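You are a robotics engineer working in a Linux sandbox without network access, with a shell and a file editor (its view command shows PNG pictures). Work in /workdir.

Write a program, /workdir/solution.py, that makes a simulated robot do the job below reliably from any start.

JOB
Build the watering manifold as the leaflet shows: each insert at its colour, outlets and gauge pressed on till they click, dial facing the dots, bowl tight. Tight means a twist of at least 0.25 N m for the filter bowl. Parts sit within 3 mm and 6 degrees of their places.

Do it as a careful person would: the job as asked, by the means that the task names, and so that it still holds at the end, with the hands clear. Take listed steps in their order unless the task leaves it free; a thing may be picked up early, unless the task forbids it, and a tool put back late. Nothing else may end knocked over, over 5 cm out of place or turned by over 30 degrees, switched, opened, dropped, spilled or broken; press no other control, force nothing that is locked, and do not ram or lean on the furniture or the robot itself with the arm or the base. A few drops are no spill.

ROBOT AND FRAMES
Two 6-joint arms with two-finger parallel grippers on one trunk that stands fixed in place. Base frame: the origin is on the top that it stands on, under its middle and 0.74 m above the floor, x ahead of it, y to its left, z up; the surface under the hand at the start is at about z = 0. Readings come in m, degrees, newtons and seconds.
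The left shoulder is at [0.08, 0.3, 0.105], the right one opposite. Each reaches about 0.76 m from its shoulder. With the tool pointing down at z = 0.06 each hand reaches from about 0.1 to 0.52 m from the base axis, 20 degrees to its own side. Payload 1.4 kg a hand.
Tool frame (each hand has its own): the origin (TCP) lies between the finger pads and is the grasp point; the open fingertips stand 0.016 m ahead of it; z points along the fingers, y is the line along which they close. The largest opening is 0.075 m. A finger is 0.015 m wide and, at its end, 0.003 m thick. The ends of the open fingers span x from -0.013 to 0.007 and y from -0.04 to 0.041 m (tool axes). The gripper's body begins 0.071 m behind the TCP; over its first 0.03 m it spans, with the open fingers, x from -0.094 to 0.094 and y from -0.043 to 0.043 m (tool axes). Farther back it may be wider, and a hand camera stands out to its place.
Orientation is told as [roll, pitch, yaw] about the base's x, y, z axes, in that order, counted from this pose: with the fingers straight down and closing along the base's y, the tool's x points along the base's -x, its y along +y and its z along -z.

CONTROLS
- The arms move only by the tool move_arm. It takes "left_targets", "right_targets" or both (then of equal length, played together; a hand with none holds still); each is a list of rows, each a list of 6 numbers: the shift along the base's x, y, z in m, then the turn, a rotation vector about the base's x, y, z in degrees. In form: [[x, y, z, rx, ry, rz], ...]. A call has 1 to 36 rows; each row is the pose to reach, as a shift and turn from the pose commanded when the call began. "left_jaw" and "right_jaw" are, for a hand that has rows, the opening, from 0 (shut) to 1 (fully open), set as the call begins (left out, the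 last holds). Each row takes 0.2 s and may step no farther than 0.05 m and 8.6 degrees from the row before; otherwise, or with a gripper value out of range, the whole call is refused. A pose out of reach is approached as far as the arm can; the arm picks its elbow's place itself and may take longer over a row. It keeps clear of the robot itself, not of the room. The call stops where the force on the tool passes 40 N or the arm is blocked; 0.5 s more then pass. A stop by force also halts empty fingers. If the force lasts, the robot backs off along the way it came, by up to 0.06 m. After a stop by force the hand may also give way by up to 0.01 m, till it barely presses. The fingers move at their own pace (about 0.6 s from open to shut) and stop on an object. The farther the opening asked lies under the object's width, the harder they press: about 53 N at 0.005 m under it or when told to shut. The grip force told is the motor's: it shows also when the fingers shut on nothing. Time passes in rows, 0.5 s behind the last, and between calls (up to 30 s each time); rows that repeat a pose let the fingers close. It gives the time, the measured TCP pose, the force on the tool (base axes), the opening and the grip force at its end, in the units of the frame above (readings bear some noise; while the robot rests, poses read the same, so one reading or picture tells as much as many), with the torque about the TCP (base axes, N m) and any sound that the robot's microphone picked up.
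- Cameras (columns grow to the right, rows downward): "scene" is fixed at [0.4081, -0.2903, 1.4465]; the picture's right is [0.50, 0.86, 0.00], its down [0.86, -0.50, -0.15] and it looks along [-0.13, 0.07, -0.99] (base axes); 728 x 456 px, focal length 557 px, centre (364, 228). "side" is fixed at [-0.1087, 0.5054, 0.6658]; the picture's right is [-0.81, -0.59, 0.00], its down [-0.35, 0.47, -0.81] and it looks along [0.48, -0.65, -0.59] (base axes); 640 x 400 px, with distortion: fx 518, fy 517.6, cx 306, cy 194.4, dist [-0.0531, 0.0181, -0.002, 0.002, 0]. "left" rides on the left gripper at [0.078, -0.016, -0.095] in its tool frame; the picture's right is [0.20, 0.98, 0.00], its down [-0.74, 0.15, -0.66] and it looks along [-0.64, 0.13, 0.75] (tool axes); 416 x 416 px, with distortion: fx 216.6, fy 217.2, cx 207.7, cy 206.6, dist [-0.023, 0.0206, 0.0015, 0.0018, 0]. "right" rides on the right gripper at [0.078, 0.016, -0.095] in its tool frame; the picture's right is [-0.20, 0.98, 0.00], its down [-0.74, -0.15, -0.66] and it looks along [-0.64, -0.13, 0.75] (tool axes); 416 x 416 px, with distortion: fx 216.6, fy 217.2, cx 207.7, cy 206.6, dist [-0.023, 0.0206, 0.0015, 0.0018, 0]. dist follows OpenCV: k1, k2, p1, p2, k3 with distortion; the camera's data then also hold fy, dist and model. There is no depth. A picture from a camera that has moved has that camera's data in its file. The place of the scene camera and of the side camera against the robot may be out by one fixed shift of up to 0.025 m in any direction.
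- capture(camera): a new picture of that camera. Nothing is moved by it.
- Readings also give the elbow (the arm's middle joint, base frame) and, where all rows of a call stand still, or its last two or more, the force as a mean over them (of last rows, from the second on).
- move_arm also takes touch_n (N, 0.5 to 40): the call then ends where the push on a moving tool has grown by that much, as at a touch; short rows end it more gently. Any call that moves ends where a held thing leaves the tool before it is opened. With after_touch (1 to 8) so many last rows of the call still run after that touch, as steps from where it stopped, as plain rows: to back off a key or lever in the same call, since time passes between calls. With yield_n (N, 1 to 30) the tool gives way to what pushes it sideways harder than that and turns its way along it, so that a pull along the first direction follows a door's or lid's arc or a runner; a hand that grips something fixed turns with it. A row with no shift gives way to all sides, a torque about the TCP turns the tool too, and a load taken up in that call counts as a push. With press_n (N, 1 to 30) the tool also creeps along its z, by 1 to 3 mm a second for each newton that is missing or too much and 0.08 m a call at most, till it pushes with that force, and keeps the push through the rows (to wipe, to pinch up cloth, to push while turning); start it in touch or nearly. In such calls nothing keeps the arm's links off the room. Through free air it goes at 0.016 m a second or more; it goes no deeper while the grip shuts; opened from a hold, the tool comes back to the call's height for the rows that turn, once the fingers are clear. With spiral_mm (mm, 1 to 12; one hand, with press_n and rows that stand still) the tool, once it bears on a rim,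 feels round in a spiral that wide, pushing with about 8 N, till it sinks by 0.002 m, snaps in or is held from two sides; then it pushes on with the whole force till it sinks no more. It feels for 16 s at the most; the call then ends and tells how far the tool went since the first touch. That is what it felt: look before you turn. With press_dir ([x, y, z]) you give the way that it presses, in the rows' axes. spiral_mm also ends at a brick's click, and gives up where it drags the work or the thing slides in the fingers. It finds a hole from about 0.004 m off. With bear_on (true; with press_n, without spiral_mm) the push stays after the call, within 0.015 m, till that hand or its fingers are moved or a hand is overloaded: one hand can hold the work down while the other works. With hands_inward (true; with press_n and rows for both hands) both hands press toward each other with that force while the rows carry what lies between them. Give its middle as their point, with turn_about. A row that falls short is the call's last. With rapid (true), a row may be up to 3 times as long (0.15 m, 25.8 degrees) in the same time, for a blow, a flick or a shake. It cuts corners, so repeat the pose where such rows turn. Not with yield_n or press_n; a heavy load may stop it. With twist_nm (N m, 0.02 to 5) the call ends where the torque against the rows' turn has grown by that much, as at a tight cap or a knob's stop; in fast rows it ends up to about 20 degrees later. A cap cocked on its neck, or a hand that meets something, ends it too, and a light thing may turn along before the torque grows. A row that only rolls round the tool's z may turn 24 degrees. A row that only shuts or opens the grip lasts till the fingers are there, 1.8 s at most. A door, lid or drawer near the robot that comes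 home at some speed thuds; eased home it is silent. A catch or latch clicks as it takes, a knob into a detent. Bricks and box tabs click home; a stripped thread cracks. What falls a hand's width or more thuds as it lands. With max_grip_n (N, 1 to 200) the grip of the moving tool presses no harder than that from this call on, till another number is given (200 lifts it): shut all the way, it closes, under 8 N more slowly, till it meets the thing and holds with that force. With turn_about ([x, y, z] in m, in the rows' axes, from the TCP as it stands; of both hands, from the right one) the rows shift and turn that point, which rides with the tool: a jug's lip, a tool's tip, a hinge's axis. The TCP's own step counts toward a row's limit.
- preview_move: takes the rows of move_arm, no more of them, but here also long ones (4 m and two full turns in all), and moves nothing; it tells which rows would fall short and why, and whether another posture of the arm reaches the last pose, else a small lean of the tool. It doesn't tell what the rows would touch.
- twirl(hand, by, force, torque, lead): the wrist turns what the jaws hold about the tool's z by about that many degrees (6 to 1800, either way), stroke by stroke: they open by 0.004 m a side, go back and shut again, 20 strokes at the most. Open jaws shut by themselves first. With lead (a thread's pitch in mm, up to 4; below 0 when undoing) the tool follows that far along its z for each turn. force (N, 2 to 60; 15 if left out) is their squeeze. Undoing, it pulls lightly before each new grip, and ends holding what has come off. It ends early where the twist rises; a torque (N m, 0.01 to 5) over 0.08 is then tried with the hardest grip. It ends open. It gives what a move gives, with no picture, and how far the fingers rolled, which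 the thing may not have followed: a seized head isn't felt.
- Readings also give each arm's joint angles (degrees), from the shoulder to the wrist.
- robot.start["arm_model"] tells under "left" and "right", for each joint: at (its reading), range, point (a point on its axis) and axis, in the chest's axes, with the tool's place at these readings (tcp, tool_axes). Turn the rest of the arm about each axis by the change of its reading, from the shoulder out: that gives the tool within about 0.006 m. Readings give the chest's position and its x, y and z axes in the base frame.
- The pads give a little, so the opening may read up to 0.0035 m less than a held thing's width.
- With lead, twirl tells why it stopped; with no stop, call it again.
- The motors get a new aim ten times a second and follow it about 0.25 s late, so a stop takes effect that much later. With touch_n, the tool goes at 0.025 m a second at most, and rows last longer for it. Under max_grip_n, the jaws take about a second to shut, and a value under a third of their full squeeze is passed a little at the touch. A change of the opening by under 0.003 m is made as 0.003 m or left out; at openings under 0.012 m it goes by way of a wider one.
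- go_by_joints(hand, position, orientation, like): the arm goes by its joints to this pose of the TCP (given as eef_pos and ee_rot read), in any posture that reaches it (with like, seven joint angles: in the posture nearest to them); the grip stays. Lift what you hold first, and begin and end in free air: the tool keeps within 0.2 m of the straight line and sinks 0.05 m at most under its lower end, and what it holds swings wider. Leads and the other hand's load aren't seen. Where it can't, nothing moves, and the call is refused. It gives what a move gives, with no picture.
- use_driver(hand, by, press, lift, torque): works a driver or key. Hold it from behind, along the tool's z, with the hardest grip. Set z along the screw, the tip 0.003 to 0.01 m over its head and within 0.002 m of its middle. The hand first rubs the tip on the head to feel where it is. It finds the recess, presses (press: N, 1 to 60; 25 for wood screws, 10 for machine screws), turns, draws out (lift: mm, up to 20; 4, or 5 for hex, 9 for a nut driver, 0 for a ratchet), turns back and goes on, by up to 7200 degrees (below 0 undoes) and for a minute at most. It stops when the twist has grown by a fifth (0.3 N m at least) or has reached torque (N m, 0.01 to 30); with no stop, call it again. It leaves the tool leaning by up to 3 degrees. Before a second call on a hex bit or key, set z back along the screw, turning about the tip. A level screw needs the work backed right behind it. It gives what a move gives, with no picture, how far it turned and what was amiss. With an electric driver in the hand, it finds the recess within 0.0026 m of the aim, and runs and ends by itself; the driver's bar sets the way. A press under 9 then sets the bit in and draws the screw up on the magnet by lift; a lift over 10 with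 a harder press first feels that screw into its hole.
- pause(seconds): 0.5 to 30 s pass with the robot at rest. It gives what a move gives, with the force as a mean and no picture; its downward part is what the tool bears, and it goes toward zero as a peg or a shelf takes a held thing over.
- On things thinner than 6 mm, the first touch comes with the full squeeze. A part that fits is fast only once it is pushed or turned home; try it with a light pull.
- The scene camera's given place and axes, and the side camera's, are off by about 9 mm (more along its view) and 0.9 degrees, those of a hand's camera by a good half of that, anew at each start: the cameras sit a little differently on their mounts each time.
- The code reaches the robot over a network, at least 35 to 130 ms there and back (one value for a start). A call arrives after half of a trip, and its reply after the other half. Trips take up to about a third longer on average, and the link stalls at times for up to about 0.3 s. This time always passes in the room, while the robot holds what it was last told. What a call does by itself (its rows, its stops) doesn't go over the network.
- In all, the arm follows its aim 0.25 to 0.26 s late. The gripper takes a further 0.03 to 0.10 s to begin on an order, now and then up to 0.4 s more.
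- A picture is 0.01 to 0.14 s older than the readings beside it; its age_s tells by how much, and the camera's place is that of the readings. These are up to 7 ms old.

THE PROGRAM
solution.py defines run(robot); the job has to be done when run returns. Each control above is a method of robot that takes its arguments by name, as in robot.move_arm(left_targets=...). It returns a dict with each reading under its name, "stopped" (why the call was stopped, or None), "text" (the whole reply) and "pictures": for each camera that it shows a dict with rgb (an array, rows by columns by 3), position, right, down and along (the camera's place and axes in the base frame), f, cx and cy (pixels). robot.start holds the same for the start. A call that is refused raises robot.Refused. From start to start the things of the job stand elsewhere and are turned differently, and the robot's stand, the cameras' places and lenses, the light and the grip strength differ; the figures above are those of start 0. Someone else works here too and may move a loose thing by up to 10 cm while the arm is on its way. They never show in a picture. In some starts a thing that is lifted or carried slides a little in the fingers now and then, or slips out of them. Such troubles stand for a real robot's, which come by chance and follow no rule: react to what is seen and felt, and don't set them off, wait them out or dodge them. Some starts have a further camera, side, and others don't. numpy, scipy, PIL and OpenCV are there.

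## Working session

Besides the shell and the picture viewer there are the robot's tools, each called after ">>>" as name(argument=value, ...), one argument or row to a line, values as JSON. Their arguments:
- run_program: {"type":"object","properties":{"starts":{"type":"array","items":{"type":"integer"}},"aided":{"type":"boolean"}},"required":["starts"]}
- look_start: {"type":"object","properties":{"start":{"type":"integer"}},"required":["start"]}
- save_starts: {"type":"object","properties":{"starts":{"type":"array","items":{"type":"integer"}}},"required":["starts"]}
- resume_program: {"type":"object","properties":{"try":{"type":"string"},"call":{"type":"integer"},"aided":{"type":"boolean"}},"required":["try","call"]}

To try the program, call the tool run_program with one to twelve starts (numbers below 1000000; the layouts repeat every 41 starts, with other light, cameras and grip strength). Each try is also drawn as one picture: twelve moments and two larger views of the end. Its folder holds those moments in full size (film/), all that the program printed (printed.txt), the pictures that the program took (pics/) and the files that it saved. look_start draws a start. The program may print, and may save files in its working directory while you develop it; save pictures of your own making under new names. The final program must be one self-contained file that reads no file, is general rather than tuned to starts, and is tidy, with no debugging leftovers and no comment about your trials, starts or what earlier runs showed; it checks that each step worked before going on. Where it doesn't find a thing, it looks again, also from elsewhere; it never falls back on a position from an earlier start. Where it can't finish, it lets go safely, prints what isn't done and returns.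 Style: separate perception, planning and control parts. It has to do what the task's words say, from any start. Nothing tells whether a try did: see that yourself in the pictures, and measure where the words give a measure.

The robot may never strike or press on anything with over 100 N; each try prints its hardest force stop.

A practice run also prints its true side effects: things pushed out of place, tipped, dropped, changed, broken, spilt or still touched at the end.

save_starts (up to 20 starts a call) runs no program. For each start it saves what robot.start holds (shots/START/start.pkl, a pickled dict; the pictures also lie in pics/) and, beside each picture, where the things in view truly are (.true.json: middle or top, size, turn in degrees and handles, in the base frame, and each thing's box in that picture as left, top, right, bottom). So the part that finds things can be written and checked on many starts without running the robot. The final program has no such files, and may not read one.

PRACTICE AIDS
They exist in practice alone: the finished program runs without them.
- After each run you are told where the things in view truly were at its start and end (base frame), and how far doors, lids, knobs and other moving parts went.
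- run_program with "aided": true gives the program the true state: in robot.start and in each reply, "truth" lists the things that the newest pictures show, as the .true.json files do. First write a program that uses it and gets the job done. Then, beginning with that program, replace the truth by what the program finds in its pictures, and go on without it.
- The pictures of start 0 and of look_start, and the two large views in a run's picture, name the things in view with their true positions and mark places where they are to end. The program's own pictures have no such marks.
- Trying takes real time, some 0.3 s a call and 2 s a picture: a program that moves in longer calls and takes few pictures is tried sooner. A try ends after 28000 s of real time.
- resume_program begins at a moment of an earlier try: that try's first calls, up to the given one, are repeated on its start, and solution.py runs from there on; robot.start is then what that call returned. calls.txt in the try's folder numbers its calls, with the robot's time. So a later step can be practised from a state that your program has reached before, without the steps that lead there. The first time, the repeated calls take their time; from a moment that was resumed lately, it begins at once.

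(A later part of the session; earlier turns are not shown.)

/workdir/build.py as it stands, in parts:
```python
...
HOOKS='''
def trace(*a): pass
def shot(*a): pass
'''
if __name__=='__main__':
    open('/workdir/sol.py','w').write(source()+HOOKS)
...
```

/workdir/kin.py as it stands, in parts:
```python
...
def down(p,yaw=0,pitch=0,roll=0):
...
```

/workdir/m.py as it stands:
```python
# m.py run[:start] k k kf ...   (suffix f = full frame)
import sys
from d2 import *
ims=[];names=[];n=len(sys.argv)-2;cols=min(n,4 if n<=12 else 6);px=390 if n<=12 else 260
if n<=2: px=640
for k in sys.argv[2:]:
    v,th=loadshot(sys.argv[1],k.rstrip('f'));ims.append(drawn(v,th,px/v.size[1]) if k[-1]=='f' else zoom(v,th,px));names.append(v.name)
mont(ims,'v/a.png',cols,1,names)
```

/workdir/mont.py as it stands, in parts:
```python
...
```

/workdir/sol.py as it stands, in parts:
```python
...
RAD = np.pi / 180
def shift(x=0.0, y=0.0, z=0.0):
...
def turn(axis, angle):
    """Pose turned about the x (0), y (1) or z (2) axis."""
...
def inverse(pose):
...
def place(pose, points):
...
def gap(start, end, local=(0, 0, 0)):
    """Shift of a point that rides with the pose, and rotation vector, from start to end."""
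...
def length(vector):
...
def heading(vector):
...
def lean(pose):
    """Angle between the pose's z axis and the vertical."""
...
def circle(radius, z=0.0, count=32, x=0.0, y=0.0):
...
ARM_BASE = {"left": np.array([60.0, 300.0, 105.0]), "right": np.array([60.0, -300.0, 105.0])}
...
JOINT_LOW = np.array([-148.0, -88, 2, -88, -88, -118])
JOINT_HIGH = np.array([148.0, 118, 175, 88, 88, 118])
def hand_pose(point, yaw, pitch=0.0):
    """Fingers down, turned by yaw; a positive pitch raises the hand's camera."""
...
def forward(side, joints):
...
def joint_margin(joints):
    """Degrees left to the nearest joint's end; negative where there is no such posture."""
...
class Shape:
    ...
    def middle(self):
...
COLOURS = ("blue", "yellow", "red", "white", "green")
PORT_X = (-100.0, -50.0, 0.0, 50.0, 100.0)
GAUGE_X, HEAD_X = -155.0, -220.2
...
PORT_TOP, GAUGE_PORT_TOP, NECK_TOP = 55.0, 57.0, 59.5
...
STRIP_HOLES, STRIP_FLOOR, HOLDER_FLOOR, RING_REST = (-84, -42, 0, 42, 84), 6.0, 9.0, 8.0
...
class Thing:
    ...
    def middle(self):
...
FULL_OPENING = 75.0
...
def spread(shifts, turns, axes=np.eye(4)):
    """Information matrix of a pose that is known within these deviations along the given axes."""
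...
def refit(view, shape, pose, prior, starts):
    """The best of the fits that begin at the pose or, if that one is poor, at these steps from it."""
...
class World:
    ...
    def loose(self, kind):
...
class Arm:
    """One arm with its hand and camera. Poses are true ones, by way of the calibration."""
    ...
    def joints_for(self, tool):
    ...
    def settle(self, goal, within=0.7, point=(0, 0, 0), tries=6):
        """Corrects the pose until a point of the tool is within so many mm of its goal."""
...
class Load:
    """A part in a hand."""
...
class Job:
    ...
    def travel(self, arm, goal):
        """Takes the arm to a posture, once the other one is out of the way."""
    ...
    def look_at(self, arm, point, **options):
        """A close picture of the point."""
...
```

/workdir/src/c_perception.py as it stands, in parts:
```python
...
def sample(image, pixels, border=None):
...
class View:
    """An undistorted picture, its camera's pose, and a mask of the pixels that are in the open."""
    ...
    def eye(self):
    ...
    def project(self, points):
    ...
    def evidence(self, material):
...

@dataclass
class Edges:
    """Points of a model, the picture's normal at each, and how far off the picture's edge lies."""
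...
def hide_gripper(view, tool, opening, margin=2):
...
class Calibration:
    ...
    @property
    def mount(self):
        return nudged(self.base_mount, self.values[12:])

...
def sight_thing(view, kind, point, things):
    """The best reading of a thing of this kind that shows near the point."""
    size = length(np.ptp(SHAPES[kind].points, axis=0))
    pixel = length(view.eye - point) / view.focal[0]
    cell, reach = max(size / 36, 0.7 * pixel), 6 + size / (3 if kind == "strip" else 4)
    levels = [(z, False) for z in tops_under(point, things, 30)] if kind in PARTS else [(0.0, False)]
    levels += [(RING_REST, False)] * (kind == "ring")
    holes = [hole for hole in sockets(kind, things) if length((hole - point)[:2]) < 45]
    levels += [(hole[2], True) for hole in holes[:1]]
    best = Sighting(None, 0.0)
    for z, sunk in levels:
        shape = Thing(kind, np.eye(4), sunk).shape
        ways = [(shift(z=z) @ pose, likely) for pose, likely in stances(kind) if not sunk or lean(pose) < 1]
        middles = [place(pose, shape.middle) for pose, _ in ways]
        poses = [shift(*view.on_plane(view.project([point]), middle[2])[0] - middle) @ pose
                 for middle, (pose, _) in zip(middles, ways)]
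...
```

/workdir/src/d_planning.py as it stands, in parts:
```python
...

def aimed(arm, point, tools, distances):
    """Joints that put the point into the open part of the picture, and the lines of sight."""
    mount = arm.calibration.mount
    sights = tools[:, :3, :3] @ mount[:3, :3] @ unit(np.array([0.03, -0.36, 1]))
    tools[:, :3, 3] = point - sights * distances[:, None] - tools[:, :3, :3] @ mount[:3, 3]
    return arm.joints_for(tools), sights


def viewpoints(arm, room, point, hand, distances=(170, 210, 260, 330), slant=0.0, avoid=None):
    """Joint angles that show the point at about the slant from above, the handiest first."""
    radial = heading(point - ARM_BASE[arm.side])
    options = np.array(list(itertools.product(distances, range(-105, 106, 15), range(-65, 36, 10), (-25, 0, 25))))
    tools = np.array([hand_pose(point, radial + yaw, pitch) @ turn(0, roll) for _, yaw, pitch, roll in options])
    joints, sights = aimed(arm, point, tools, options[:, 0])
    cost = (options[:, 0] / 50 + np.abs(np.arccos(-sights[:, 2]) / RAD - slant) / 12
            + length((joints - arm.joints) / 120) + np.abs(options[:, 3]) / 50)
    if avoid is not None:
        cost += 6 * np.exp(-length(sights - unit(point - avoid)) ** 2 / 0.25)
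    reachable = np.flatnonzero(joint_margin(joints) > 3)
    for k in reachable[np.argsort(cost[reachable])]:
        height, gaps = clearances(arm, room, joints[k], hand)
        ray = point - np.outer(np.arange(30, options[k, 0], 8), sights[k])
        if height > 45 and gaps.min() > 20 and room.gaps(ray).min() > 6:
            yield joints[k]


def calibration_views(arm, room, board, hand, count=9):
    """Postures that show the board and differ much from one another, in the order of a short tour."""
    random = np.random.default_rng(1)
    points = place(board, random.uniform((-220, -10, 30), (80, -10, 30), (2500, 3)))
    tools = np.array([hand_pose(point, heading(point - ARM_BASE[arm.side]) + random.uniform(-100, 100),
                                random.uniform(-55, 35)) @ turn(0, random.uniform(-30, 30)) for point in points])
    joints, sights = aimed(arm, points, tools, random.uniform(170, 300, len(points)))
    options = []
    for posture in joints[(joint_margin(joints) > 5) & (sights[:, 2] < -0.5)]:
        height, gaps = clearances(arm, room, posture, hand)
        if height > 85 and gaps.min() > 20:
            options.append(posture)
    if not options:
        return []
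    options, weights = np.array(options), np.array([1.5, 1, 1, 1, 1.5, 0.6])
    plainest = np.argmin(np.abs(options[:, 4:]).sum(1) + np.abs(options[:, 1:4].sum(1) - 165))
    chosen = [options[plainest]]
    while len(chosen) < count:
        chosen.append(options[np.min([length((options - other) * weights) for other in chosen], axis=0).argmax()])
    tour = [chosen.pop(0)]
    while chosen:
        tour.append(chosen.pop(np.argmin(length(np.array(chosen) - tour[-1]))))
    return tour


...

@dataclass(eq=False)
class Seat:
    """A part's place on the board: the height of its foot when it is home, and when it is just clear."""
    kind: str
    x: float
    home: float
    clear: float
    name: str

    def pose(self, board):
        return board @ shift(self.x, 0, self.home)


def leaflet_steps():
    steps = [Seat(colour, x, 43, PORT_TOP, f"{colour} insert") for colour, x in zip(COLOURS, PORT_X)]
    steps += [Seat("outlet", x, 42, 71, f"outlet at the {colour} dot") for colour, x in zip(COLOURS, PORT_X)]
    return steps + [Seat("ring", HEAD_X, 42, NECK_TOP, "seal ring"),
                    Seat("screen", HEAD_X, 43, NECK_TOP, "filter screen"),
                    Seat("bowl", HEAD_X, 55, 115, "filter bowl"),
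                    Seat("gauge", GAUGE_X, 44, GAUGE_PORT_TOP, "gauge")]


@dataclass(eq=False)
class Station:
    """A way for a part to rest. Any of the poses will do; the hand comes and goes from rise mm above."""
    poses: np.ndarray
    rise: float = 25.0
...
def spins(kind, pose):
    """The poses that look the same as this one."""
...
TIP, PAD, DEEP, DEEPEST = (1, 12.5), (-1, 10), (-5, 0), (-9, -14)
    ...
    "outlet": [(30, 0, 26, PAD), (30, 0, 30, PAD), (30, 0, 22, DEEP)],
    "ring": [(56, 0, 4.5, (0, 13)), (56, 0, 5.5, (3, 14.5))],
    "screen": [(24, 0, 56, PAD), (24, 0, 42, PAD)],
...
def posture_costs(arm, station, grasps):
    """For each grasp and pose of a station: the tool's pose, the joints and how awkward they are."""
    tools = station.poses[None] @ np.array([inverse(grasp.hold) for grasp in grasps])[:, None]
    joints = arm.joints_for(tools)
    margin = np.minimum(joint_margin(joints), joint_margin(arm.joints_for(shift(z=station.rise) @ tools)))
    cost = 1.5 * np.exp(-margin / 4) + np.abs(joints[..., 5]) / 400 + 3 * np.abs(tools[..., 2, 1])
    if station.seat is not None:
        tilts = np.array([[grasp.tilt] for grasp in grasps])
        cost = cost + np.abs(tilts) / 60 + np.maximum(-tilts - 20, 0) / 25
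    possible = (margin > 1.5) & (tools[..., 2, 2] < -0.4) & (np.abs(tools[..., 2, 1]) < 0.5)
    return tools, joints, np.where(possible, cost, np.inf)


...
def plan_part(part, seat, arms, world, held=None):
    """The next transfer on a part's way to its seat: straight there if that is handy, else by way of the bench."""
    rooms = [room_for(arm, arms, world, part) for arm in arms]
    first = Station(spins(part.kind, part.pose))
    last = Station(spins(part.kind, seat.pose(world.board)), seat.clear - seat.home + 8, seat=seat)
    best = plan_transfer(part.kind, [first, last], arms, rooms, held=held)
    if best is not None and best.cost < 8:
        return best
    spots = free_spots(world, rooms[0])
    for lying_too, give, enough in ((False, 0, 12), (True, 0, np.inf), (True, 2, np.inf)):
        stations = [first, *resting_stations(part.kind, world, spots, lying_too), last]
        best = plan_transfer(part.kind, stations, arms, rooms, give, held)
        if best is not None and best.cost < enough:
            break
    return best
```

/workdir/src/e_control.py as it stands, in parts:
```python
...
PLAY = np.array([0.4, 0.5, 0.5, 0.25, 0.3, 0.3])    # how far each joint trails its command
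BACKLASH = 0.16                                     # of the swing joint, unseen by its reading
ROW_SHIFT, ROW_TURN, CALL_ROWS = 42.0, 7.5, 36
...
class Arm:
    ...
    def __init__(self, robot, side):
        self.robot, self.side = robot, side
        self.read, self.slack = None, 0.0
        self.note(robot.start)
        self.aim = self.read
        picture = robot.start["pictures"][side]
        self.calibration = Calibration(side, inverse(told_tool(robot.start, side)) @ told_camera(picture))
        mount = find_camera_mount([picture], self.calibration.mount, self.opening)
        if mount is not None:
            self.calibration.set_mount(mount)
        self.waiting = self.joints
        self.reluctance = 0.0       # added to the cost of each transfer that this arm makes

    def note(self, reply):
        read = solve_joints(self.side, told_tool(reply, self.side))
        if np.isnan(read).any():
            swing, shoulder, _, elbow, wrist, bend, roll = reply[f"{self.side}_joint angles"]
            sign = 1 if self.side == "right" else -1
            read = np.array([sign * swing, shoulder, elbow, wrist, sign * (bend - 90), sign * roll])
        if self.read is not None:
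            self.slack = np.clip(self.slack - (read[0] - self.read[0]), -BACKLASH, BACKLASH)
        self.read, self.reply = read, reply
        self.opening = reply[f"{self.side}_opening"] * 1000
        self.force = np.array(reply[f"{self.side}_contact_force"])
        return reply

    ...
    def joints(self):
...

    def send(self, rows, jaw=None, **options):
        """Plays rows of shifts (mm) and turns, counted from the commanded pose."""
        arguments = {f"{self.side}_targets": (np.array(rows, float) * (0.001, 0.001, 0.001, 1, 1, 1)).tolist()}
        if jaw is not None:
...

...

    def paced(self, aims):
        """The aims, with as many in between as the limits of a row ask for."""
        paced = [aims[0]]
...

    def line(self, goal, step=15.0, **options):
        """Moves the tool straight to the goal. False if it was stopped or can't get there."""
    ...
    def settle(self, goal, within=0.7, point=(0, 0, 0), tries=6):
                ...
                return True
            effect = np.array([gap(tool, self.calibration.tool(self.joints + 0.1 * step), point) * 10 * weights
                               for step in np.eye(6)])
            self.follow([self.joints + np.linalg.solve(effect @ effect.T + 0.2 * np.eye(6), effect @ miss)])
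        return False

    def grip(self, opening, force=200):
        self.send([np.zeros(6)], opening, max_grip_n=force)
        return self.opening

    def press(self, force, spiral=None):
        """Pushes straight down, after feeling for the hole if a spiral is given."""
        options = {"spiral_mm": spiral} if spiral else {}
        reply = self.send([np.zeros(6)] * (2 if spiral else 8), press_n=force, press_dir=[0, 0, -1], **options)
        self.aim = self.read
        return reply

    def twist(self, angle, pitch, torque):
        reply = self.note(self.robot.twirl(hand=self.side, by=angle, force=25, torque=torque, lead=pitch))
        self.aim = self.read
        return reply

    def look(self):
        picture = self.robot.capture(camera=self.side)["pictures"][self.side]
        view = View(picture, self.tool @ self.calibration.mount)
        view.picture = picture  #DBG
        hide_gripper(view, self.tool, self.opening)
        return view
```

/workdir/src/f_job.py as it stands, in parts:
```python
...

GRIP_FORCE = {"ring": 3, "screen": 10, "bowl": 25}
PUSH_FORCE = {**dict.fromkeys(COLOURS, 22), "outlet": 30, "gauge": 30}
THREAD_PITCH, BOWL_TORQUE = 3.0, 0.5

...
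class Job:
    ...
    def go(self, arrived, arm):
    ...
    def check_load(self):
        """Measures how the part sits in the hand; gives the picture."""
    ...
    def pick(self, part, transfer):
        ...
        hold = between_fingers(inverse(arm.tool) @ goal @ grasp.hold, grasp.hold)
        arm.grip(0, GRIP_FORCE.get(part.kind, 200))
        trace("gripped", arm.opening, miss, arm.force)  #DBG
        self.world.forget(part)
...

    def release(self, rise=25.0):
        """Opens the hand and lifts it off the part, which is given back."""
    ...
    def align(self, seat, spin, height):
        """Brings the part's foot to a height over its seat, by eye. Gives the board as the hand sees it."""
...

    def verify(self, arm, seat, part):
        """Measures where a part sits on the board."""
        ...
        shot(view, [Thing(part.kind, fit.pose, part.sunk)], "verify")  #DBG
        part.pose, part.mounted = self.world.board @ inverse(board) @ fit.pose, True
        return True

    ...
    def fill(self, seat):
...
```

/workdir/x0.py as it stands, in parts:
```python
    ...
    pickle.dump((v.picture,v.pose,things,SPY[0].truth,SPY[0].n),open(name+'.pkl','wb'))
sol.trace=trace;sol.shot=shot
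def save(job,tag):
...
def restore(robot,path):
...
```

View /workdir/v/a.png

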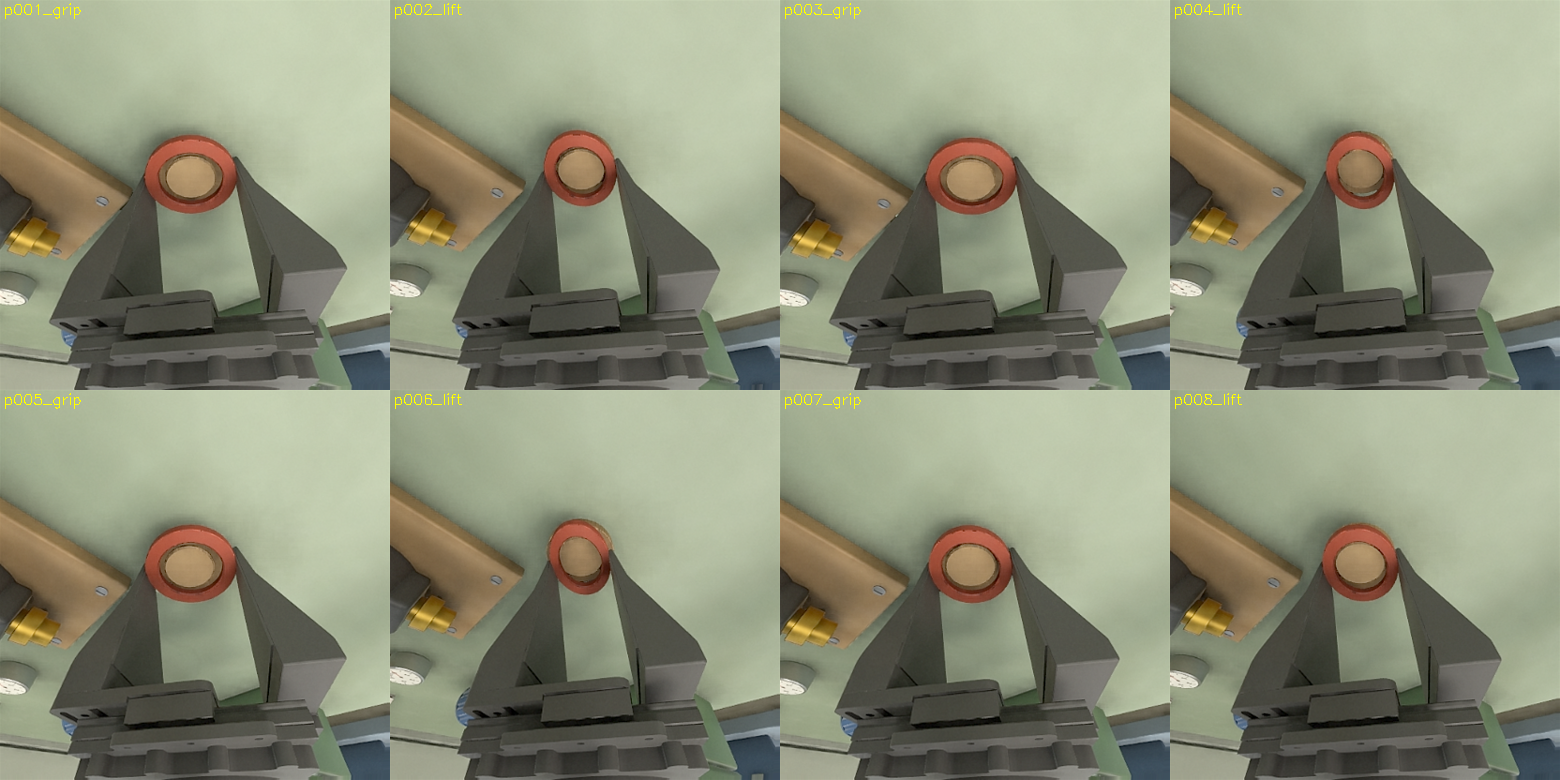

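```bash
cd /workdir
python3 - <<'E'
import re
p='src/e_control.py';s=open(p).read()
s=s.replace('''BACKLASH = 0.16 ''','''STIFFNESS = np.array([80.0, 80, 80, 10, 10, 10])    # of each joint, N m per radian
BACKLASH = 0.16 ''')
s=s.replace('''        self.waiting = self.joints
''','''        self.waiting = self.joints
        self.clicks = 0
''')
s=s.replace('''        self.read, self.reply = read, reply
''','''        self.read, self.reply = read, reply
''')
a=s.index('    def send(');b=s.index('    def paced(')
s=s[:a]+'''    def effects(self, point):
        """For each joint: how a degree of it shifts a point of the tool and turns the tool."""
        tool = self.tool
        return np.array([gap(tool, self.calibration.tool(self.joints + 0.1 * step), point) * 10 for step in np.eye(6)])

    def send(self, rows, jaw=None, **options):
        """Plays rows of shifts (mm) and turns, counted from the commanded pose. False if they were cut short."""
        arguments = {f"{self.side}_targets": (np.array(rows, float) * (0.001, 0.001, 0.001, 1, 1, 1)).tolist()}
        if jaw is not None:
            arguments[f"{self.side}_jaw"] = float(np.clip(jaw / FULL_OPENING, 0, 1))
        reply = self.note(self.robot.move_arm(**arguments, **options))
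        self.clicks += any(sound in str(reply.get("heard")) for sound in ("snap", "click"))
        if reply["stopped"] or any("out of reach" in key for key in reply):
            self.aim = self.read
            return False
        return True

    def play(self, aims, **options):
        """Commands the joints through the aims."""
        aims = np.clip(aims, JOINT_LOW - 1, JOINT_HIGH + 1)
        poses = [forward(self.side, aim) for aim in self.paced([self.aim, *aims])]
        while len(poses) > 1:
            if not self.send([gap(poses[0], pose) for pose in poses[1:CALL_ROWS + 1]], **options):
                return False
            poses = poses[CALL_ROWS:]
        self.aim = aims[-1]
        return True

    def follow(self, path, **options):
        """Runs the joints through the path, leading each by its play. False if it was stopped."""
        trend = np.tanh(np.diff([self.joints, *path], axis=0) / 0.15)
        if not self.play(path + PLAY * trend, **options):
            return False
        self.aim = self.aim + np.clip(0.3 * np.abs(trend[-1]) * (self.joints - path[-1]), -0.2, 0.2)
        return True

'''+s[b:]
a=s.index('            effect = np.array([gap(tool');b=s.index('            self.follow([self.joints + np.linalg')
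s=s[:a]+'            effect = self.effects(point) * weights\n'+s[b:]
a=s.index('    def grip(')
s=s[:a]+'''    def grip(self, opening, force=200):
        self.send([np.zeros(6)], opening, max_grip_n=force)

    def push(self, force, point):
        """Bears straight down on a point of the tool, leading each joint by what its share of the force bends it."""
        torques = -force * self.effects(point)[:, 2] / 1000 / RAD
        aim = self.read + torques / STIFFNESS / RAD + PLAY * np.tanh(torques / 0.1)
        return self.play(np.linspace(self.aim, aim, 4)[1:])

    def twist(self, angle, pitch, torque):
        reply = self.note(self.robot.twirl(hand=self.side, by=angle, force=25, torque=torque, lead=pitch))
        self.aim = self.read
        return reply

    def come_to_rest(self):
        for _ in range(8):
            before = self.tool
            self.note(self.robot.pause(seconds=0.5))
            if length(gap(before, self.tool)) < 0.5:
                break

    def look(self):
        self.come_to_rest()
        picture = self.robot.capture(camera=self.side)["pictures"][self.side]
        view = View(picture, self.tool @ self.calibration.mount)
        view.picture = picture  #DBG
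        hide_gripper(view, self.tool, self.opening)
        return view
'''
open(p,'w').write(s)

p='src/d_planning.py';s=open(p).read()
a=s.index('@dataclass(eq=False)\nclass Seat');b=s.index('@dataclass(eq=False)\nclass Station')
s=s[:a]+'''@dataclass(eq=False)
class Seat:
    """A part's place on the board, told by the height of its foot."""
    kind: str
    name: str
    x: float
    clear: float            # just over its place
    entered: float          # as deep as it goes without force, or as the hand takes it
    home: float
    tilt: float = 90.0      # the most that the hand may be tilted on it

    def pose(self, board, height=None):
        return board @ shift(self.x, 0, self.home if height is None else height)


def leaflet_steps():
    ports = list(zip(COLOURS, PORT_X))
    return [*(Seat(colour, f"{colour} insert", x, PORT_TOP, 52, 43) for colour, x in ports),
            *(Seat("outlet", f"outlet at the {colour} dot", x, 71, 43, 42) for colour, x in ports),
            Seat("ring", "seal ring", HEAD_X, NECK_TOP, 48, 42, tilt=30),
            Seat("screen", "filter screen", HEAD_X, NECK_TOP, 43, 43),
            Seat("bowl", "filter bowl", HEAD_X, 115, 55, 48, tilt=6),
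            Seat("gauge", "gauge", GAUGE_X, GAUGE_PORT_TOP, 47, 44)]


'''+s[b:]
s=s.replace('''    "ring": [(56, 0, 4.5, (0, 13)), (56, 0, 5.5, (3, 14.5))],''','''    "ring": [(56, 0, 3, (-1, 9)), (56, 0, 3, TIP), (56, 0, 5, (3, 14.5))],''')
s=s.replace('''    cost = 1.5 * np.exp(-margin / 4) + np.abs(joints[..., 5]) / 400 + 3 * np.abs(tools[..., 2, 1])
    if station.seat is not None:
        tilts = np.array([[grasp.tilt] for grasp in grasps])
        cost = cost + np.abs(tilts) / 60 + np.maximum(-tilts - 20, 0) / 25
''','''    cost = 1.5 * np.exp(-margin / 4) + np.abs(joints[..., 5]) / 400 + 3 * np.abs(tools[..., 2, 1]) + stretch(joints)
    if station.seat is not None:
        tilts = np.array([[grasp.tilt] for grasp in grasps])
        cost = cost + np.abs(tilts) / 60 + np.maximum(-tilts - 20, 0) / 25
        cost = np.where(np.abs(tilts) > station.seat.tilt, np.inf, cost)
''')
s=s.replace('''    last = Station(spins(part.kind, seat.pose(world.board)), seat.clear - seat.home + 8, seat=seat)''','''    depth = seat.entered if part.kind == "ring" else seat.home
    last = Station(spins(part.kind, seat.pose(world.board, depth)), seat.clear - depth + 8, seat=seat)''')
s=s.replace('''            + length((joints - arm.joints) / 120) + np.abs(options[:, 3]) / 50)''','''            + length((joints - arm.joints) / 120) + np.abs(options[:, 3]) / 50 + stretch(joints))''')
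s=s.replace('''def aimed(arm''','''def stretch(joints):
    """A cost for an elbow that is nearly straight, where the arm sways and is hard to steer."""
    return np.maximum(48 - joints[..., 2], 0) / 8


def aimed(arm''')
s=s.replace('''joints[(joint_margin(joints) > 5) & (sights''','''joints[(joint_margin(joints) > 5) & (stretch(joints) < 1) & (sights''')
open(p,'w').write(s)
E
python3 - <<'E'
p='/workdir/src/f_job.py';s=open(p).read()
s=s.replace('''GRIP_FORCE = {"ring": 3, "screen": 10, "bowl": 25}
PUSH_FORCE = {**dict.fromkeys(COLOURS, 22), "outlet": 30, "gauge": 30}
''','''GRIP_FORCE = {"screen": 12, "bowl": 30}
RING_OPENING = 54.5         # the ring is soft, so it is held by the fingers' place and not by their force
CLICKING = ("outlet", "gauge")
''')
s=s.replace('''        arm.grip(0, GRIP_FORCE.get(part.kind, 200))
''','''        arm.grip(RING_OPENING * (part.kind == "ring"), GRIP_FORCE.get(part.kind, 200))
''')
a=s.index('    def mount(');b=s.index('    def verify(')
s=s[:a]+'''    def off_seat(self, seat, board):
        """How far the foot of the part in the hand is from home, along the board's axes."""
        return place(inverse(seat.pose(board)), self.load.part.pose[:3, 3])

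    def press_home(self, seat, board):
        """Pushes harder step by step, till the part is home or has plainly missed. True if it is home."""
        arm = self.load.arm
        foot, clicks = self.load.grasp.hold[:3, 3], arm.clicks
        for force in (5, 10, 16, 22, 28, 34):
            stopped = not arm.push(force, foot)
            miss = self.off_seat(seat, board)
            trace("push", force, miss, lean(self.load.part.pose), arm.force)  #DBG
            home = arm.clicks > clicks if seat.kind in CLICKING else force > 20 and miss[2] < 2
            if home or stopped or length(miss[:2]) > 5 or (force > 15 and miss[2] > seat.clear - seat.home - 2):
                break
        arm.push(0, foot)
        return home

    def mount(self, seat, spin):
        arm = self.load.arm
        board = self.align(seat, spin, seat.clear + 3)
        self.go(arm.line(seat.pose(board, seat.entered - 1) @ turn(2, spin) @ inverse(self.load.grasp.hold), 3), arm)
        trace("lowered", self.off_seat(seat, board), arm.force)  #DBG
        if seat.kind in (*COLOURS, *CLICKING):
            home = self.press_home(seat, board)
        self.check_load()
        trace("pressed", self.off_seat(seat, board))  #DBG
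        if seat.kind == "bowl":
            raise KeyboardInterrupt
        part = self.release()
        return self.verify(arm, seat, part)

'''+s[b:]
s=s.replace('''        part.pose, part.mounted = self.world.board''','''        trace("truth", truth_near(fit.pose))  #DBG
        part.pose, part.mounted = self.world.board''')
open(p,'w').write(s)
p='/workdir/build.py';s=open(p).read()
s=s.replace("def shot(*a): pass\n","def shot(*a): pass\ndef truth_near(*a): pass\n");open(p,'w').write(s)
p='/workdir/x0.py';s=open(p).read()
s=s.replace("sol.trace=trace;","""def truth_near(pose):
    return [(t['name'].split()[-1],np.array(t['centre'])*1000,t['tilt'],t['yaw']) for t in SPY[0].truth or [] if length(np.array(t['centre'][:2])*1000-pose[:2,3]-(12,-1))<30]
sol.truth_near=truth_near;sol.trace=trace;""");open(p,'w').write(s)
E
cat > x7.py <<'E'
def main(robot):
    job=restore(robot,'012_start1/state_7.pkl');arm=job.arms[0];arm.clicks=0;arm.note(robot.pause(seconds=.5))
    steps=leaflet_steps()
    for i in(10,11,13,12):
        trace('=====',steps[i].name)
        try: ok=job.fill(steps[i])
        except KeyboardInterrupt: pass
        save(job,str(i))
E
python3 - <<'E'
p='/workdir/src/c_perception.py';s=open(p).read()
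s=s.replace('''    levels += [(RING_REST, False)] * (kind == "ring")
''','''    if kind == "ring" and rests_on_wood(view, point):
        levels = [(RING_REST, False)]
''')
s=s.replace('''@dataclass
class Sighting:''','''def rests_on_wood(view, point):
    """Whether the ring's wooden rest shows in the middle of a ring near the point."""
    return sample(view.evidence("wood"), view.project(point + np.vstack([circle(4), circle(9)]))).mean() > 0


@dataclass
class Sighting:''')
open(p,'w').write(s)
E
python3 build.py x0.py x7.py
```

```text
(no output)
```

>>> resume_program(
  try="012_start1",
  call=146,
  aided=true,
)

```text
start 1: the program ran to its end; ended at 397 s after 104 calls; force stops 0; side effects: none; picture: runs/019_start1/film.png
truly, at the start (base frame, m): blue flow insert middle [0.513, -0.472, 0.014], turned 49.0 degrees; yellow flow insert middle [0.496, -0.32, 0.014], turned -135.0 degrees; red flow insert middle [0.397, -0.519, 0.014], turned -115.0 degrees; white flow insert middle [0.492, -0.372, 0.014], turned 48.0 degrees; green flow insert middle [0.539, -0.399, 0.014], turned 149.0 degrees; filter screen middle [0.44, 0.058, 0.035], turned 151.0 degrees; seal ring middle [0.241, -0.057, 0.011], turned -85.0 degrees; barbed outlet middle [0.318, -0.57, 0.015], turned -53.0 degrees; barbed outlet middle [0.304, -0.639, 0.015], turned 57.0 degrees; barbed outlet middle [0.368, -0.584, 0.027], turned -93.0 degrees; barbed outlet middle [0.483, -0.651, 0.015], turned -102.0 degrees; barbed outlet middle [0.508, -0.546, 0.027], turned -123.0 degrees; filter bowl middle [0.474, 0.002, 0.025], turned 81.0 degrees; pressure gauge middle [0.491, -0.108, 0.01], turned 5.0 degrees; tool case middle [0.47, 0.22, 0.058], turned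 179.0 degrees; insert strip middle [0.44, -0.44, 0.009], turned -90.0 degrees
truly, at the end (base frame, m): yellow flow insert middle [0.496, -0.32, 0.014], turned -135.0 degrees; red flow insert middle [0.291, -0.347, 0.021], turned 39.0 degrees; white flow insert middle [0.492, -0.372, 0.014], turned 48.0 degrees; green flow insert middle [0.539, -0.399, 0.014], turned 149.0 degrees; filter screen middle [0.342, -0.155, 0.077], turned 135.0 degrees; seal ring middle [0.24, -0.057, 0.011], turned -85.0 degrees; barbed outlet middle [0.318, -0.57, 0.015], turned -53.0 degrees; barbed outlet middle [0.304, -0.639, 0.015], turned 57.0 degrees; barbed outlet middle [0.342, -0.275, 0.07], turned -57.0 degrees; barbed outlet middle [0.483, -0.651, 0.015], turned -102.0 degrees; barbed outlet middle [0.342, -0.375, 0.07], turned -120.0 degrees; filter bowl middle [0.474, 0.002, 0.025], turned 81.0 degrees; pressure gauge middle [0.491, -0.108, 0.01], turned 5.0 degrees; insert strip middle [0.44, -0.44, 0.009], turned -90.0 degrees; leaflet middle [0.695, -0.302, 0.133], turned -96.0 degrees; tool case middle [0.47, 0.22, 0.058], turned 179.0 degrees
```

```bash
cd /workdir && cat runs/019*/out.txt | cut -c1-170
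```

```text
147/260s ===== seal ring
151/266s inspect ring [225.9 -55.2  11. ] lean 0 sunk False 145 0.7 [-0.1 -0.3  0.9  0.1 -0.1 -0.3]
151/266s fetch 3.11 ((r 0 0)) [ 3.   0.  19.5] 69
156/273s pregrasp [ 1.1  0.2 -0.  -0.3 -0.1 -0.9] 171 0.822
165/281s gripped 54.4 [ 0.3  1.   0.   0.4 -0.   0.1] [0.5 0.6 1.6]
168/283s load [-0.2  0.6 21.3 -0.6  1.2 -0. ] 161 0.774 55.3
168/283s deliver 2.11 ((r -1 0))
171/287s load [  1.3   0.   -4.    0.  -13.6   0. ] 10 0.0465 55.3
171/287s sight (99 0.971 [0.2 0.3 0.  0.  0.7 0.1])
174/289s load [ -5.1  -0.1   4.1   0.1 -14.1   0. ] 11 0.0526 55.3
174/289s sight (98 0.97 [-0.1 -0.1 -0.3  0.   0.  -0. ])
178/292s load [ -0.7  -0.   -6.    0.1 -14.7   0.1] 9 0.0419 55.3
178/292s sight (100 0.99 [ 0.1  0.2  0.5  0.   0.1 -0.1])
181/295s aligned [ 0.7  0.2 61.5]
182/297s lowered [0.3 1.5 7.2] [0.3 0.4 0.1]
184/298s load [ -6.7  -0.1  -6.2   0.1 -15.9   0. ] 6 0.0283 55.3
184/298s pressed [0.4 1.4 7.2]
189/303s verify seal ring [-0.6 -0.4 10.7 -0.2  0.2  1.2] 8 0.0421
189/303s truth ()
saved 10 189
189/303s ===== filter screen
192/308s inspect screen [427.6  60.5  35. ] lean 0 sunk False 121 0.846 [-1.3 -1.   1.8  0.1  0.2 -0.5]
192/308s fetch 2.62 ((r -24 0)) [21.8  0.  61.2] 37
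196/314s pregrasp [-1.4  1.8  1.7  0.3 -0.2  1. ] 157 0.952
202/322s gripped 23.4 [-0.1  0.3 -1.6  0.1 -0.2  0.1] [0.6 1.8 0.3]
206/325s load [ 1.8 -0.2  4.6 -0.1  1.5 -0.1] 139 0.794 23.4
206/325s deliver 2.67 ((r -26 0))
209/329s load [ 0.6  0.3 -1.5  0.  -0.4 -0.1] 147 0.835 23.4
209/329s sight None
212/331s load [ 0.1  0.1 -0.3 -0.  -0.2 -0. ] 147 0.831 23.4
212/331s sight None
216/334s load [ 0.   0.  -0.1 -0.1 -0.1 -0. ] 146 0.825 23.4
216/334s sight None
217/335s aligned [ 0.4 -0.3 62.6]
218/337s lowered [ 0.4 -0.2 -0.2] [-0.7 -0.2  1.2]
220/338s load [ 1.1  0.2 -0.9 -0.2  1.6  0.1] 118 0.645 23.4
220/338s pressed [ 1.3 -2.5  0. ]
225/343s verify filter screen [ 0.9 -1.9 -1.3 -2.5 -0.6  0.3] 84 0.884
225/343s truth ((screen [ 342. -155.   77.] 0 135))
saved 11 225
225/343s ===== gauge
229/352s inspect gauge [ 585.8 -538.4   33.4] lean 0 sunk False 11 0.0688 [ 4.8  1.1 -1.  -0.   0.   7.6]
229/352s fetch 7.82 ((r -50 0) (r -12 0)) [35.5  0.  41.4] 57
234/361s pregrasp [-6.1  8.7  1.  -0.1  0.  -1.1] 11 0.0655
234/361s SETBACK it isn't where it was seen
237/366s inspect gauge [ 659.7 -509.3   33.4] lean 0 sunk False 15 0.181 [-2.2  0.8 -0.2  0.1 -0.   1.1]
237/366s SETBACK the hand can't get at it
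241/375s inspect gauge [ 623.  -510.7   33.4] lean 0 sunk False 30 0.221 [ -2.7   2.   -0.    0.    0.1 -18.3]
241/375s SETBACK the hand can't get at it
244/382s inspect gauge [ 633.2 -508.9   33.4] lean 0 sunk False 21 0.204 [-0.5  3.8 -0.4  0.1 -0.  -9.9]
244/382s SETBACK the hand can't get at it
247/390s inspect gauge [ 638.5 -508.    33.4] lean 0 sunk False 23 0.219 [-0.9  2.9 -0.2  0.1 -0.  -6.3]
247/390s SETBACK the hand can't get at it
250/396s inspect gauge [ 642.9 -507.9   33.4] lean 0 sunk False 25 0.238 [-0.5  2.7 -0.7 -0.  -0.  -6.3]
250/396s SETBACK the hand can't get at it
saved 13 250
250/396s ===== filter bowl
250/396s SETBACK there is no place to look from
250/396s SETBACK there is no place to look from
250/396s SETBACK there is no place to look from
250/396s SETBACK there is no place to look from
250/396s SETBACK there is no place to look from
250/396s SETBACK there is no place to look from
saved 12 250
END 250 396.5 33.811121908
```

```bash
cd /workdir && ls runs/019*/*.jpg | sed 's/.*\///' | tr '\n' ' '; python3 m.py 19 2f 3f 4f 9f 10f 11f 12f 17f
```

```text
p001_inspect_ring.jpg p002_pregrasp.jpg p003_load.jpg p004_load.jpg p005_load.jpg p006_load.jpg p007_load.jpg p008_verify.jpg p009_inspect_screen.jpg p010_pregrasp.jpg p011_load.jpg p012_load.jpg p013_load.jpg p014_load.jpg p015_load.jpg p016_verify.jpg p017_inspect_gauge.jpg p018_pregrasp.jpg p019_inspect_gauge.jpg p020_inspect_gauge.jpg p021_inspect_gauge.jpg p022_inspect_gauge.jpg p023_inspect_gauge.jpg 
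```

View /workdir/v/a.png

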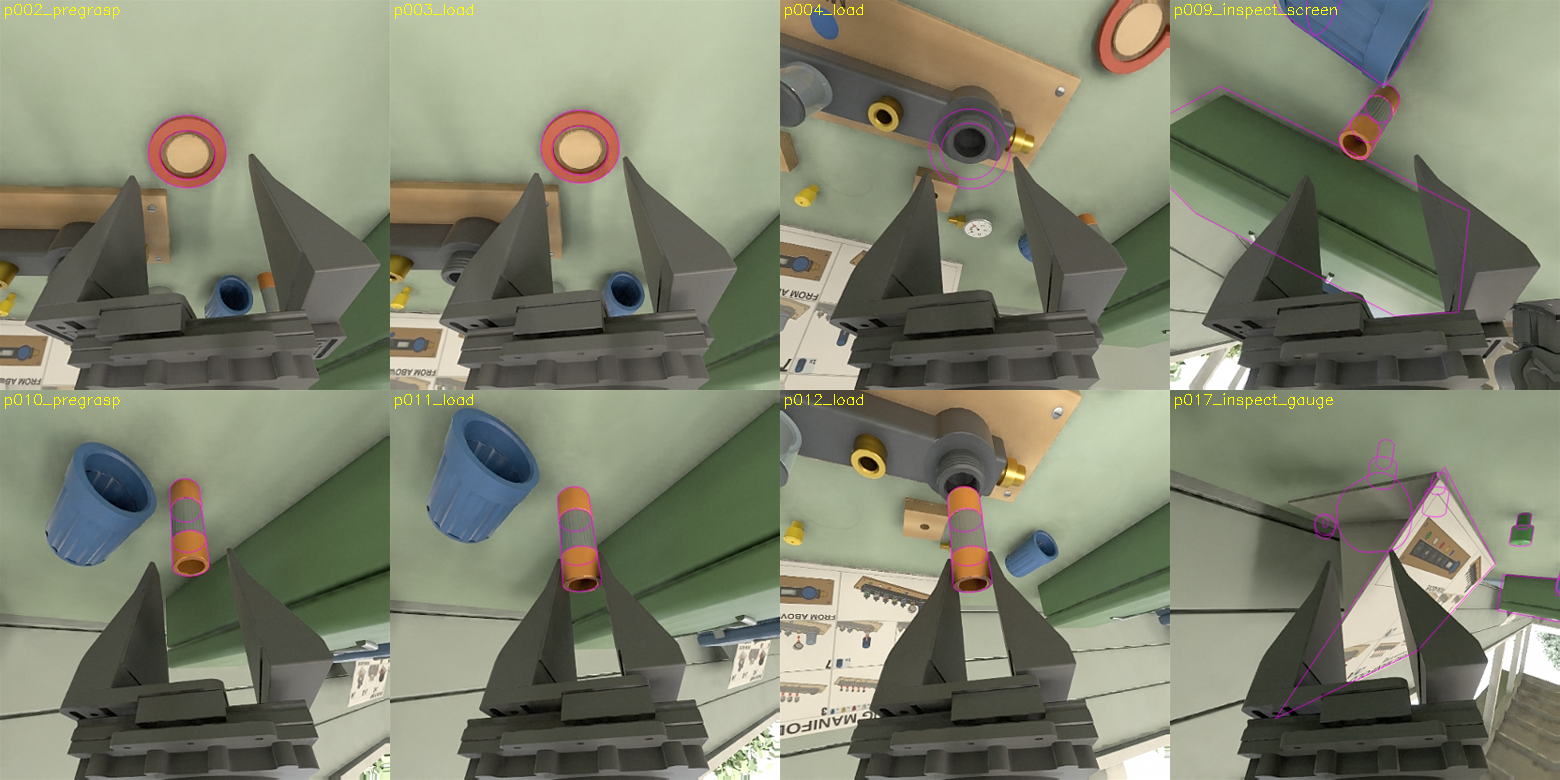

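```bash
cd /workdir && cat > x7.py <<'E'
def tr(name):
    return [(np.array(t['centre'])*1000,round(t['tilt'],1)) for t in SPY[0].truth if name in t['name']][0]
def main(robot):
    job=restore(robot,'012_start1/state_7.pkl');arm=job.arms[0];arm.clicks=0;arm.note(robot.pause(seconds=.5))
    part=job.world.loose('ring')[0];part.pose[2,3]=8
    view=job.look_at(arm,part.middle);fit=refit(view,part.shape,part.pose,spread((6,6,.5),(.3,.3,5)),[np.zeros(6)])
    c=fit.pose[:3,3];rad=heading(c-ARM_BASE['right'])
    goal=hand_pose((c[0],c[1],2+16),rad)
    arm.grip(70);job.travel(arm,arm.joints_for(shift(z=25)@goal))
    for op,f in[(54.5,200),(54,200),(53.5,200),(53.5,3),(52,3),(50,3),(48,3),(50,200)]*2:
        arm.line(shift(z=20)@goal);view=arm.look();fit=refit(view,part.shape,fit.pose,spread((6,6,.5),(.3,.3,5)),[np.zeros(6)]);c=fit.pose[:3,3];goal=hand_pose((c[0],c[1],2+16),rad)
        arm.line(shift(z=12)@goal,jaw=64);arm.line(goal,5);arm.settle(goal,1,tries=2);o=[]
        arm.grip(op,f);o.append((arm.opening,arm.reply['right_grasp_force']));arm.note(robot.pause(seconds=1.5));o.append((arm.opening,arm.reply['right_grasp_force']))
        z0=arm.tool[2,3]
        for k in range(3):
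            if arm.line(shift(z=20)@goal,3): break
        arm.look();s1=tr('seal')[0][2]-11-(arm.tool[2,3]-z0);o.append((arm.opening,arm.reply['right_grasp_force']))
        arm.line(shift(z=100)@goal,40);arm.line(shift(z=20)@goal,40);arm.look();s2=tr('seal')[0][2]-11-(arm.tool[2,3]-z0);o.append((arm.opening,arm.reply['right_grasp_force']))
        trace(op,f,o,'stops',k,'slid',float(s1),float(s2),tr('seal')[1])
        arm.line(shift(z=1-min(s2,0)*(s2>-12))@goal,3);arm.grip(66)
E
python3 build.py x0.py x7.py
```

```text
(no output)
```

>>> resume_program(
  try="012_start1",
  call=146,
  aided=true,
)

```text
start 1: the program ran to its end; ended at 565 s after 285 calls; force stops 0; side effects: none; picture: runs/020_start1/film.png
truly, at the start (base frame, m): blue flow insert middle [0.513, -0.472, 0.014], turned 49.0 degrees; yellow flow insert middle [0.496, -0.32, 0.014], turned -135.0 degrees; red flow insert middle [0.397, -0.519, 0.014], turned -115.0 degrees; white flow insert middle [0.492, -0.372, 0.014], turned 48.0 degrees; green flow insert middle [0.539, -0.399, 0.014], turned 149.0 degrees; filter screen middle [0.44, 0.058, 0.035], turned 151.0 degrees; seal ring middle [0.241, -0.057, 0.011], turned -85.0 degrees; barbed outlet middle [0.318, -0.57, 0.015], turned -53.0 degrees; barbed outlet middle [0.304, -0.639, 0.015], turned 57.0 degrees; barbed outlet middle [0.368, -0.584, 0.027], turned -93.0 degrees; barbed outlet middle [0.483, -0.651, 0.015], turned -102.0 degrees; barbed outlet middle [0.508, -0.546, 0.027], turned -123.0 degrees; filter bowl middle [0.474, 0.002, 0.025], turned 81.0 degrees; pressure gauge middle [0.491, -0.108, 0.01], turned 5.0 degrees; tool case middle [0.47, 0.22, 0.058], turned 179.0 degrees;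 insert strip middle [0.44, -0.44, 0.009], turned -90.0 degrees
truly, at the end (base frame, m): yellow flow insert middle [0.496, -0.32, 0.014], turned -135.0 degrees; red flow insert middle [0.291, -0.347, 0.021], turned 39.0 degrees; white flow insert middle [0.492, -0.372, 0.014], turned 48.0 degrees; green flow insert middle [0.539, -0.399, 0.014], turned 149.0 degrees; filter screen middle [0.44, 0.058, 0.035], turned 151.0 degrees; seal ring middle [0.214, -0.024, 0.028], turned -125.0 degrees; barbed outlet middle [0.318, -0.57, 0.015], turned -53.0 degrees; barbed outlet middle [0.304, -0.639, 0.015], turned 57.0 degrees; barbed outlet middle [0.342, -0.275, 0.07], turned -57.0 degrees; barbed outlet middle [0.483, -0.651, 0.015], turned -102.0 degrees; barbed outlet middle [0.342, -0.375, 0.07], turned -120.0 degrees; filter bowl middle [0.474, 0.002, 0.025], turned 81.0 degrees; pressure gauge middle [0.491, -0.108, 0.01], turned 5.0 degrees; ring rest middle [0.227, -0.052, 0.006], turned -82.0 degrees; tool case middle [0.47, 0.22, 0.058], turned 179.0 degrees; insert strip middle [0.44, -0.44, 0.009], turned -90.0 degrees
```

```bash
cd /workdir && grep -v '#' runs/020*/out.txt | cut -c1-170
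```

```text
167/284s 54.5 200 ((55.1 5.5) (55.3 4.9) (54.5 1.5) (54.5 1.5)) stops 1 slid -1.22 -0.265 1
184/301s 54 200 ((54.7 7) (55.1 9) (53.6 0.1) (53.6 0.4)) stops 1 slid -4.18 -3.78 0
201/318s 53.5 200 ((55.1 8.1) (55.1 8.1) (53.8 0.5) (53.6 0.1)) stops 0 slid -6.59 -82.3 11
219/341s 53.5 3 ((52.6 0) (52.6 0) (52.6 0.1) (52.6 0)) stops 0 slid -1.49 -2.33 90
236/359s 52 3 ((52.7 0.2) (52.7 0) (52.7 0) (52.7 0)) stops 0 slid -2.57 -3.28 90
253/377s 50 3 ((51.5 4.9) (51.5 5.4) (51.7 5.2) (51.5 4.5)) stops 0 slid 15.8 16.8 90
272/396s 48 3 ((50.9 21.9) (51.5 6) (51.5 5.7) (51.5 6.4)) stops 0 slid 16.4 16.3 90
291/416s 50 200 ((51.5 6.3) (51.5 5.1) (51.3 5.7) (51.3 6.2)) stops 0 slid 17.1 16.9 90
308/434s 54.5 200 ((54.4 0) (54.4 0) (54.4 0.2) (54.4 0)) stops 0 slid 0.767 -3.18 90
324/450s 54 200 ((54.4 0.1) (54.4 0) (54.4 0.1) (54.4 0)) stops 0 slid -1.07 -2.76 90
342/468s 53.5 200 ((53.3 0.1) (53.3 0.4) (53.3 0.1) (53.3 0)) stops 0 slid -0.814 -2.5 90
361/488s 53.5 3 ((53.3 0) (53.3 0.2) (53.3 0) (53.3 0.2)) stops 0 slid -1.71 -4.99 90
377/506s 52 3 ((51.3 5.4) (51.3 6) (51.3 6.5) (51.3 5.9)) stops 0 slid 15.4 16.5 90
394/524s 50 3 ((51.3 6.1) (51.3 6) (51.3 6.2) (51.1 6)) stops 0 slid 15.9 16.3 90
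412/544s 48 3 ((51.1 6.1) (51.1 5.7) (51.1 5.8) (51.1 5.6)) stops 0 slid 15.5 16.2 90
429/562s 50 200 ((51.1 5.8) (51.1 5.8) (51.1 5.8) (51.1 6.3)) stops 0 slid 15.9 16.7 90
END 431 565.0 2.776574972
```

```bash
cd /workdir
cat >> d2.py <<'E'
def offline(path):
    import copy
    S=pickle.load(open('/workdir/runs/'+path,'rb'));job=Job.__new__(Job);job.robot=None;job.world=S['world'];job.arms=[]
    for d in S['arms']: a=Arm.__new__(Arm);a.__dict__.update(d);a.robot=None;a.reply={};job.arms.append(a)
    job.load=S['load'] and Load(job.arms[S['load'][0]],*S['load'][1:]);return job
E
python3 - <<'E'
from d2 import *
job=offline('019_start1/state_13.pkl')
for t in job.world.things: print(t.kind,t.middle.round(),round(lean(t.pose)),t.mounted,round(t.grain,1))
E
grep inspect runs/012_start1/out.txt | cut -c1-120
```

```text
board [ 320. -298.   30.] 0 False 1.0
leaflet [ 662. -299.  130.] 0 False 1.0
case [459. 219.  57.] 0 False 1.0
hose [ 448. -813.   31.] 0 False 1.0
bowl [459.   3.  25.] 90 False 2.1
yellow [ 482. -318.   14.] 0 False 2.2
blue [ 329. -273.   57.] 0 True 1.0
strip [ 429. -435.    9.] 0 False 0.9
red [ 329. -374.   59.] 0 True 1.0
outlet [ 330. -273.   67.] 0 True 1.0
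holder [ 425. -486.   11.] 0 False 0.9
outlet [ 329. -373.   68.] 1 True 1.0
rest [222. -56.   6.] 0 False 0.8
ring [ 328. -153.   56.] 0 True 1.0
screen [ 328. -154.   77.] 3 True 1.0
outlet [ 762. -457.   15.] 90 False 1.5
green [ 526. -396.   14.] 0 False 1.1
gauge [ 642. -505.   33.] 0 False 1.0
white [ 624. -499.    8.] 90 False 1.0
outlet [ 768. -508.   15.] 90 False 1.5
outlet [ 729. -524.   15.] 90 False 1.3
24/54s inspect blue [ 500.5 -471.5   14. ] lean 0 sunk False 35 0.854 [ 0.1 -0.  -0.1 -0.  -0.  -0. ]
52/91s inspect red [ 383.7 -518.1   14. ] lean 0 sunk False 38 0.927 [ 0.1  0.  -0.2 -0.1  0.1  1.3]
82/140s inspect outlet [ 356.1 -585.4   26.5] lean 0 sunk False 84 0.816 [ 0.   1.1 -1.  -0.1  0.5 -3.3]
107/188s inspect outlet [ 497.  -546.2   26.5] lean 0 sunk False 69 0.704 [-1.3  1.1 -1.9  0.1  0.2  1. ]
112/198s inspect outlet [ 510.3 -554.9   26.5] lean 0 sunk False 70 0.636 [-2.6  2.1  3.1 -0.8  0.2  3.5]
117/211s inspect outlet [ 497.6 -544.    26.5] lean 0 sunk False 72 0.75 [-0.6 -0.1 -1.9 -0.   0.1  1.1]
148/263s inspect ring [226.8 -55.7   3. ] lean 0 sunk False 104 0.502 [-1.   0.1  5.8 -0.1 -0.3  0.9]
165/293s inspect ring [226.2 -56.6   3. ] lean 0 sunk False 116 0.555 [-0.8 -0.1  4.7 -0.1 -0.1  0.6]
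180/321s inspect ring [228.8 -59.    3. ] lean 0 sunk False 120 0.574 [-1.4  1.2  4.9 -0.1 -0.2 -0.9]
```

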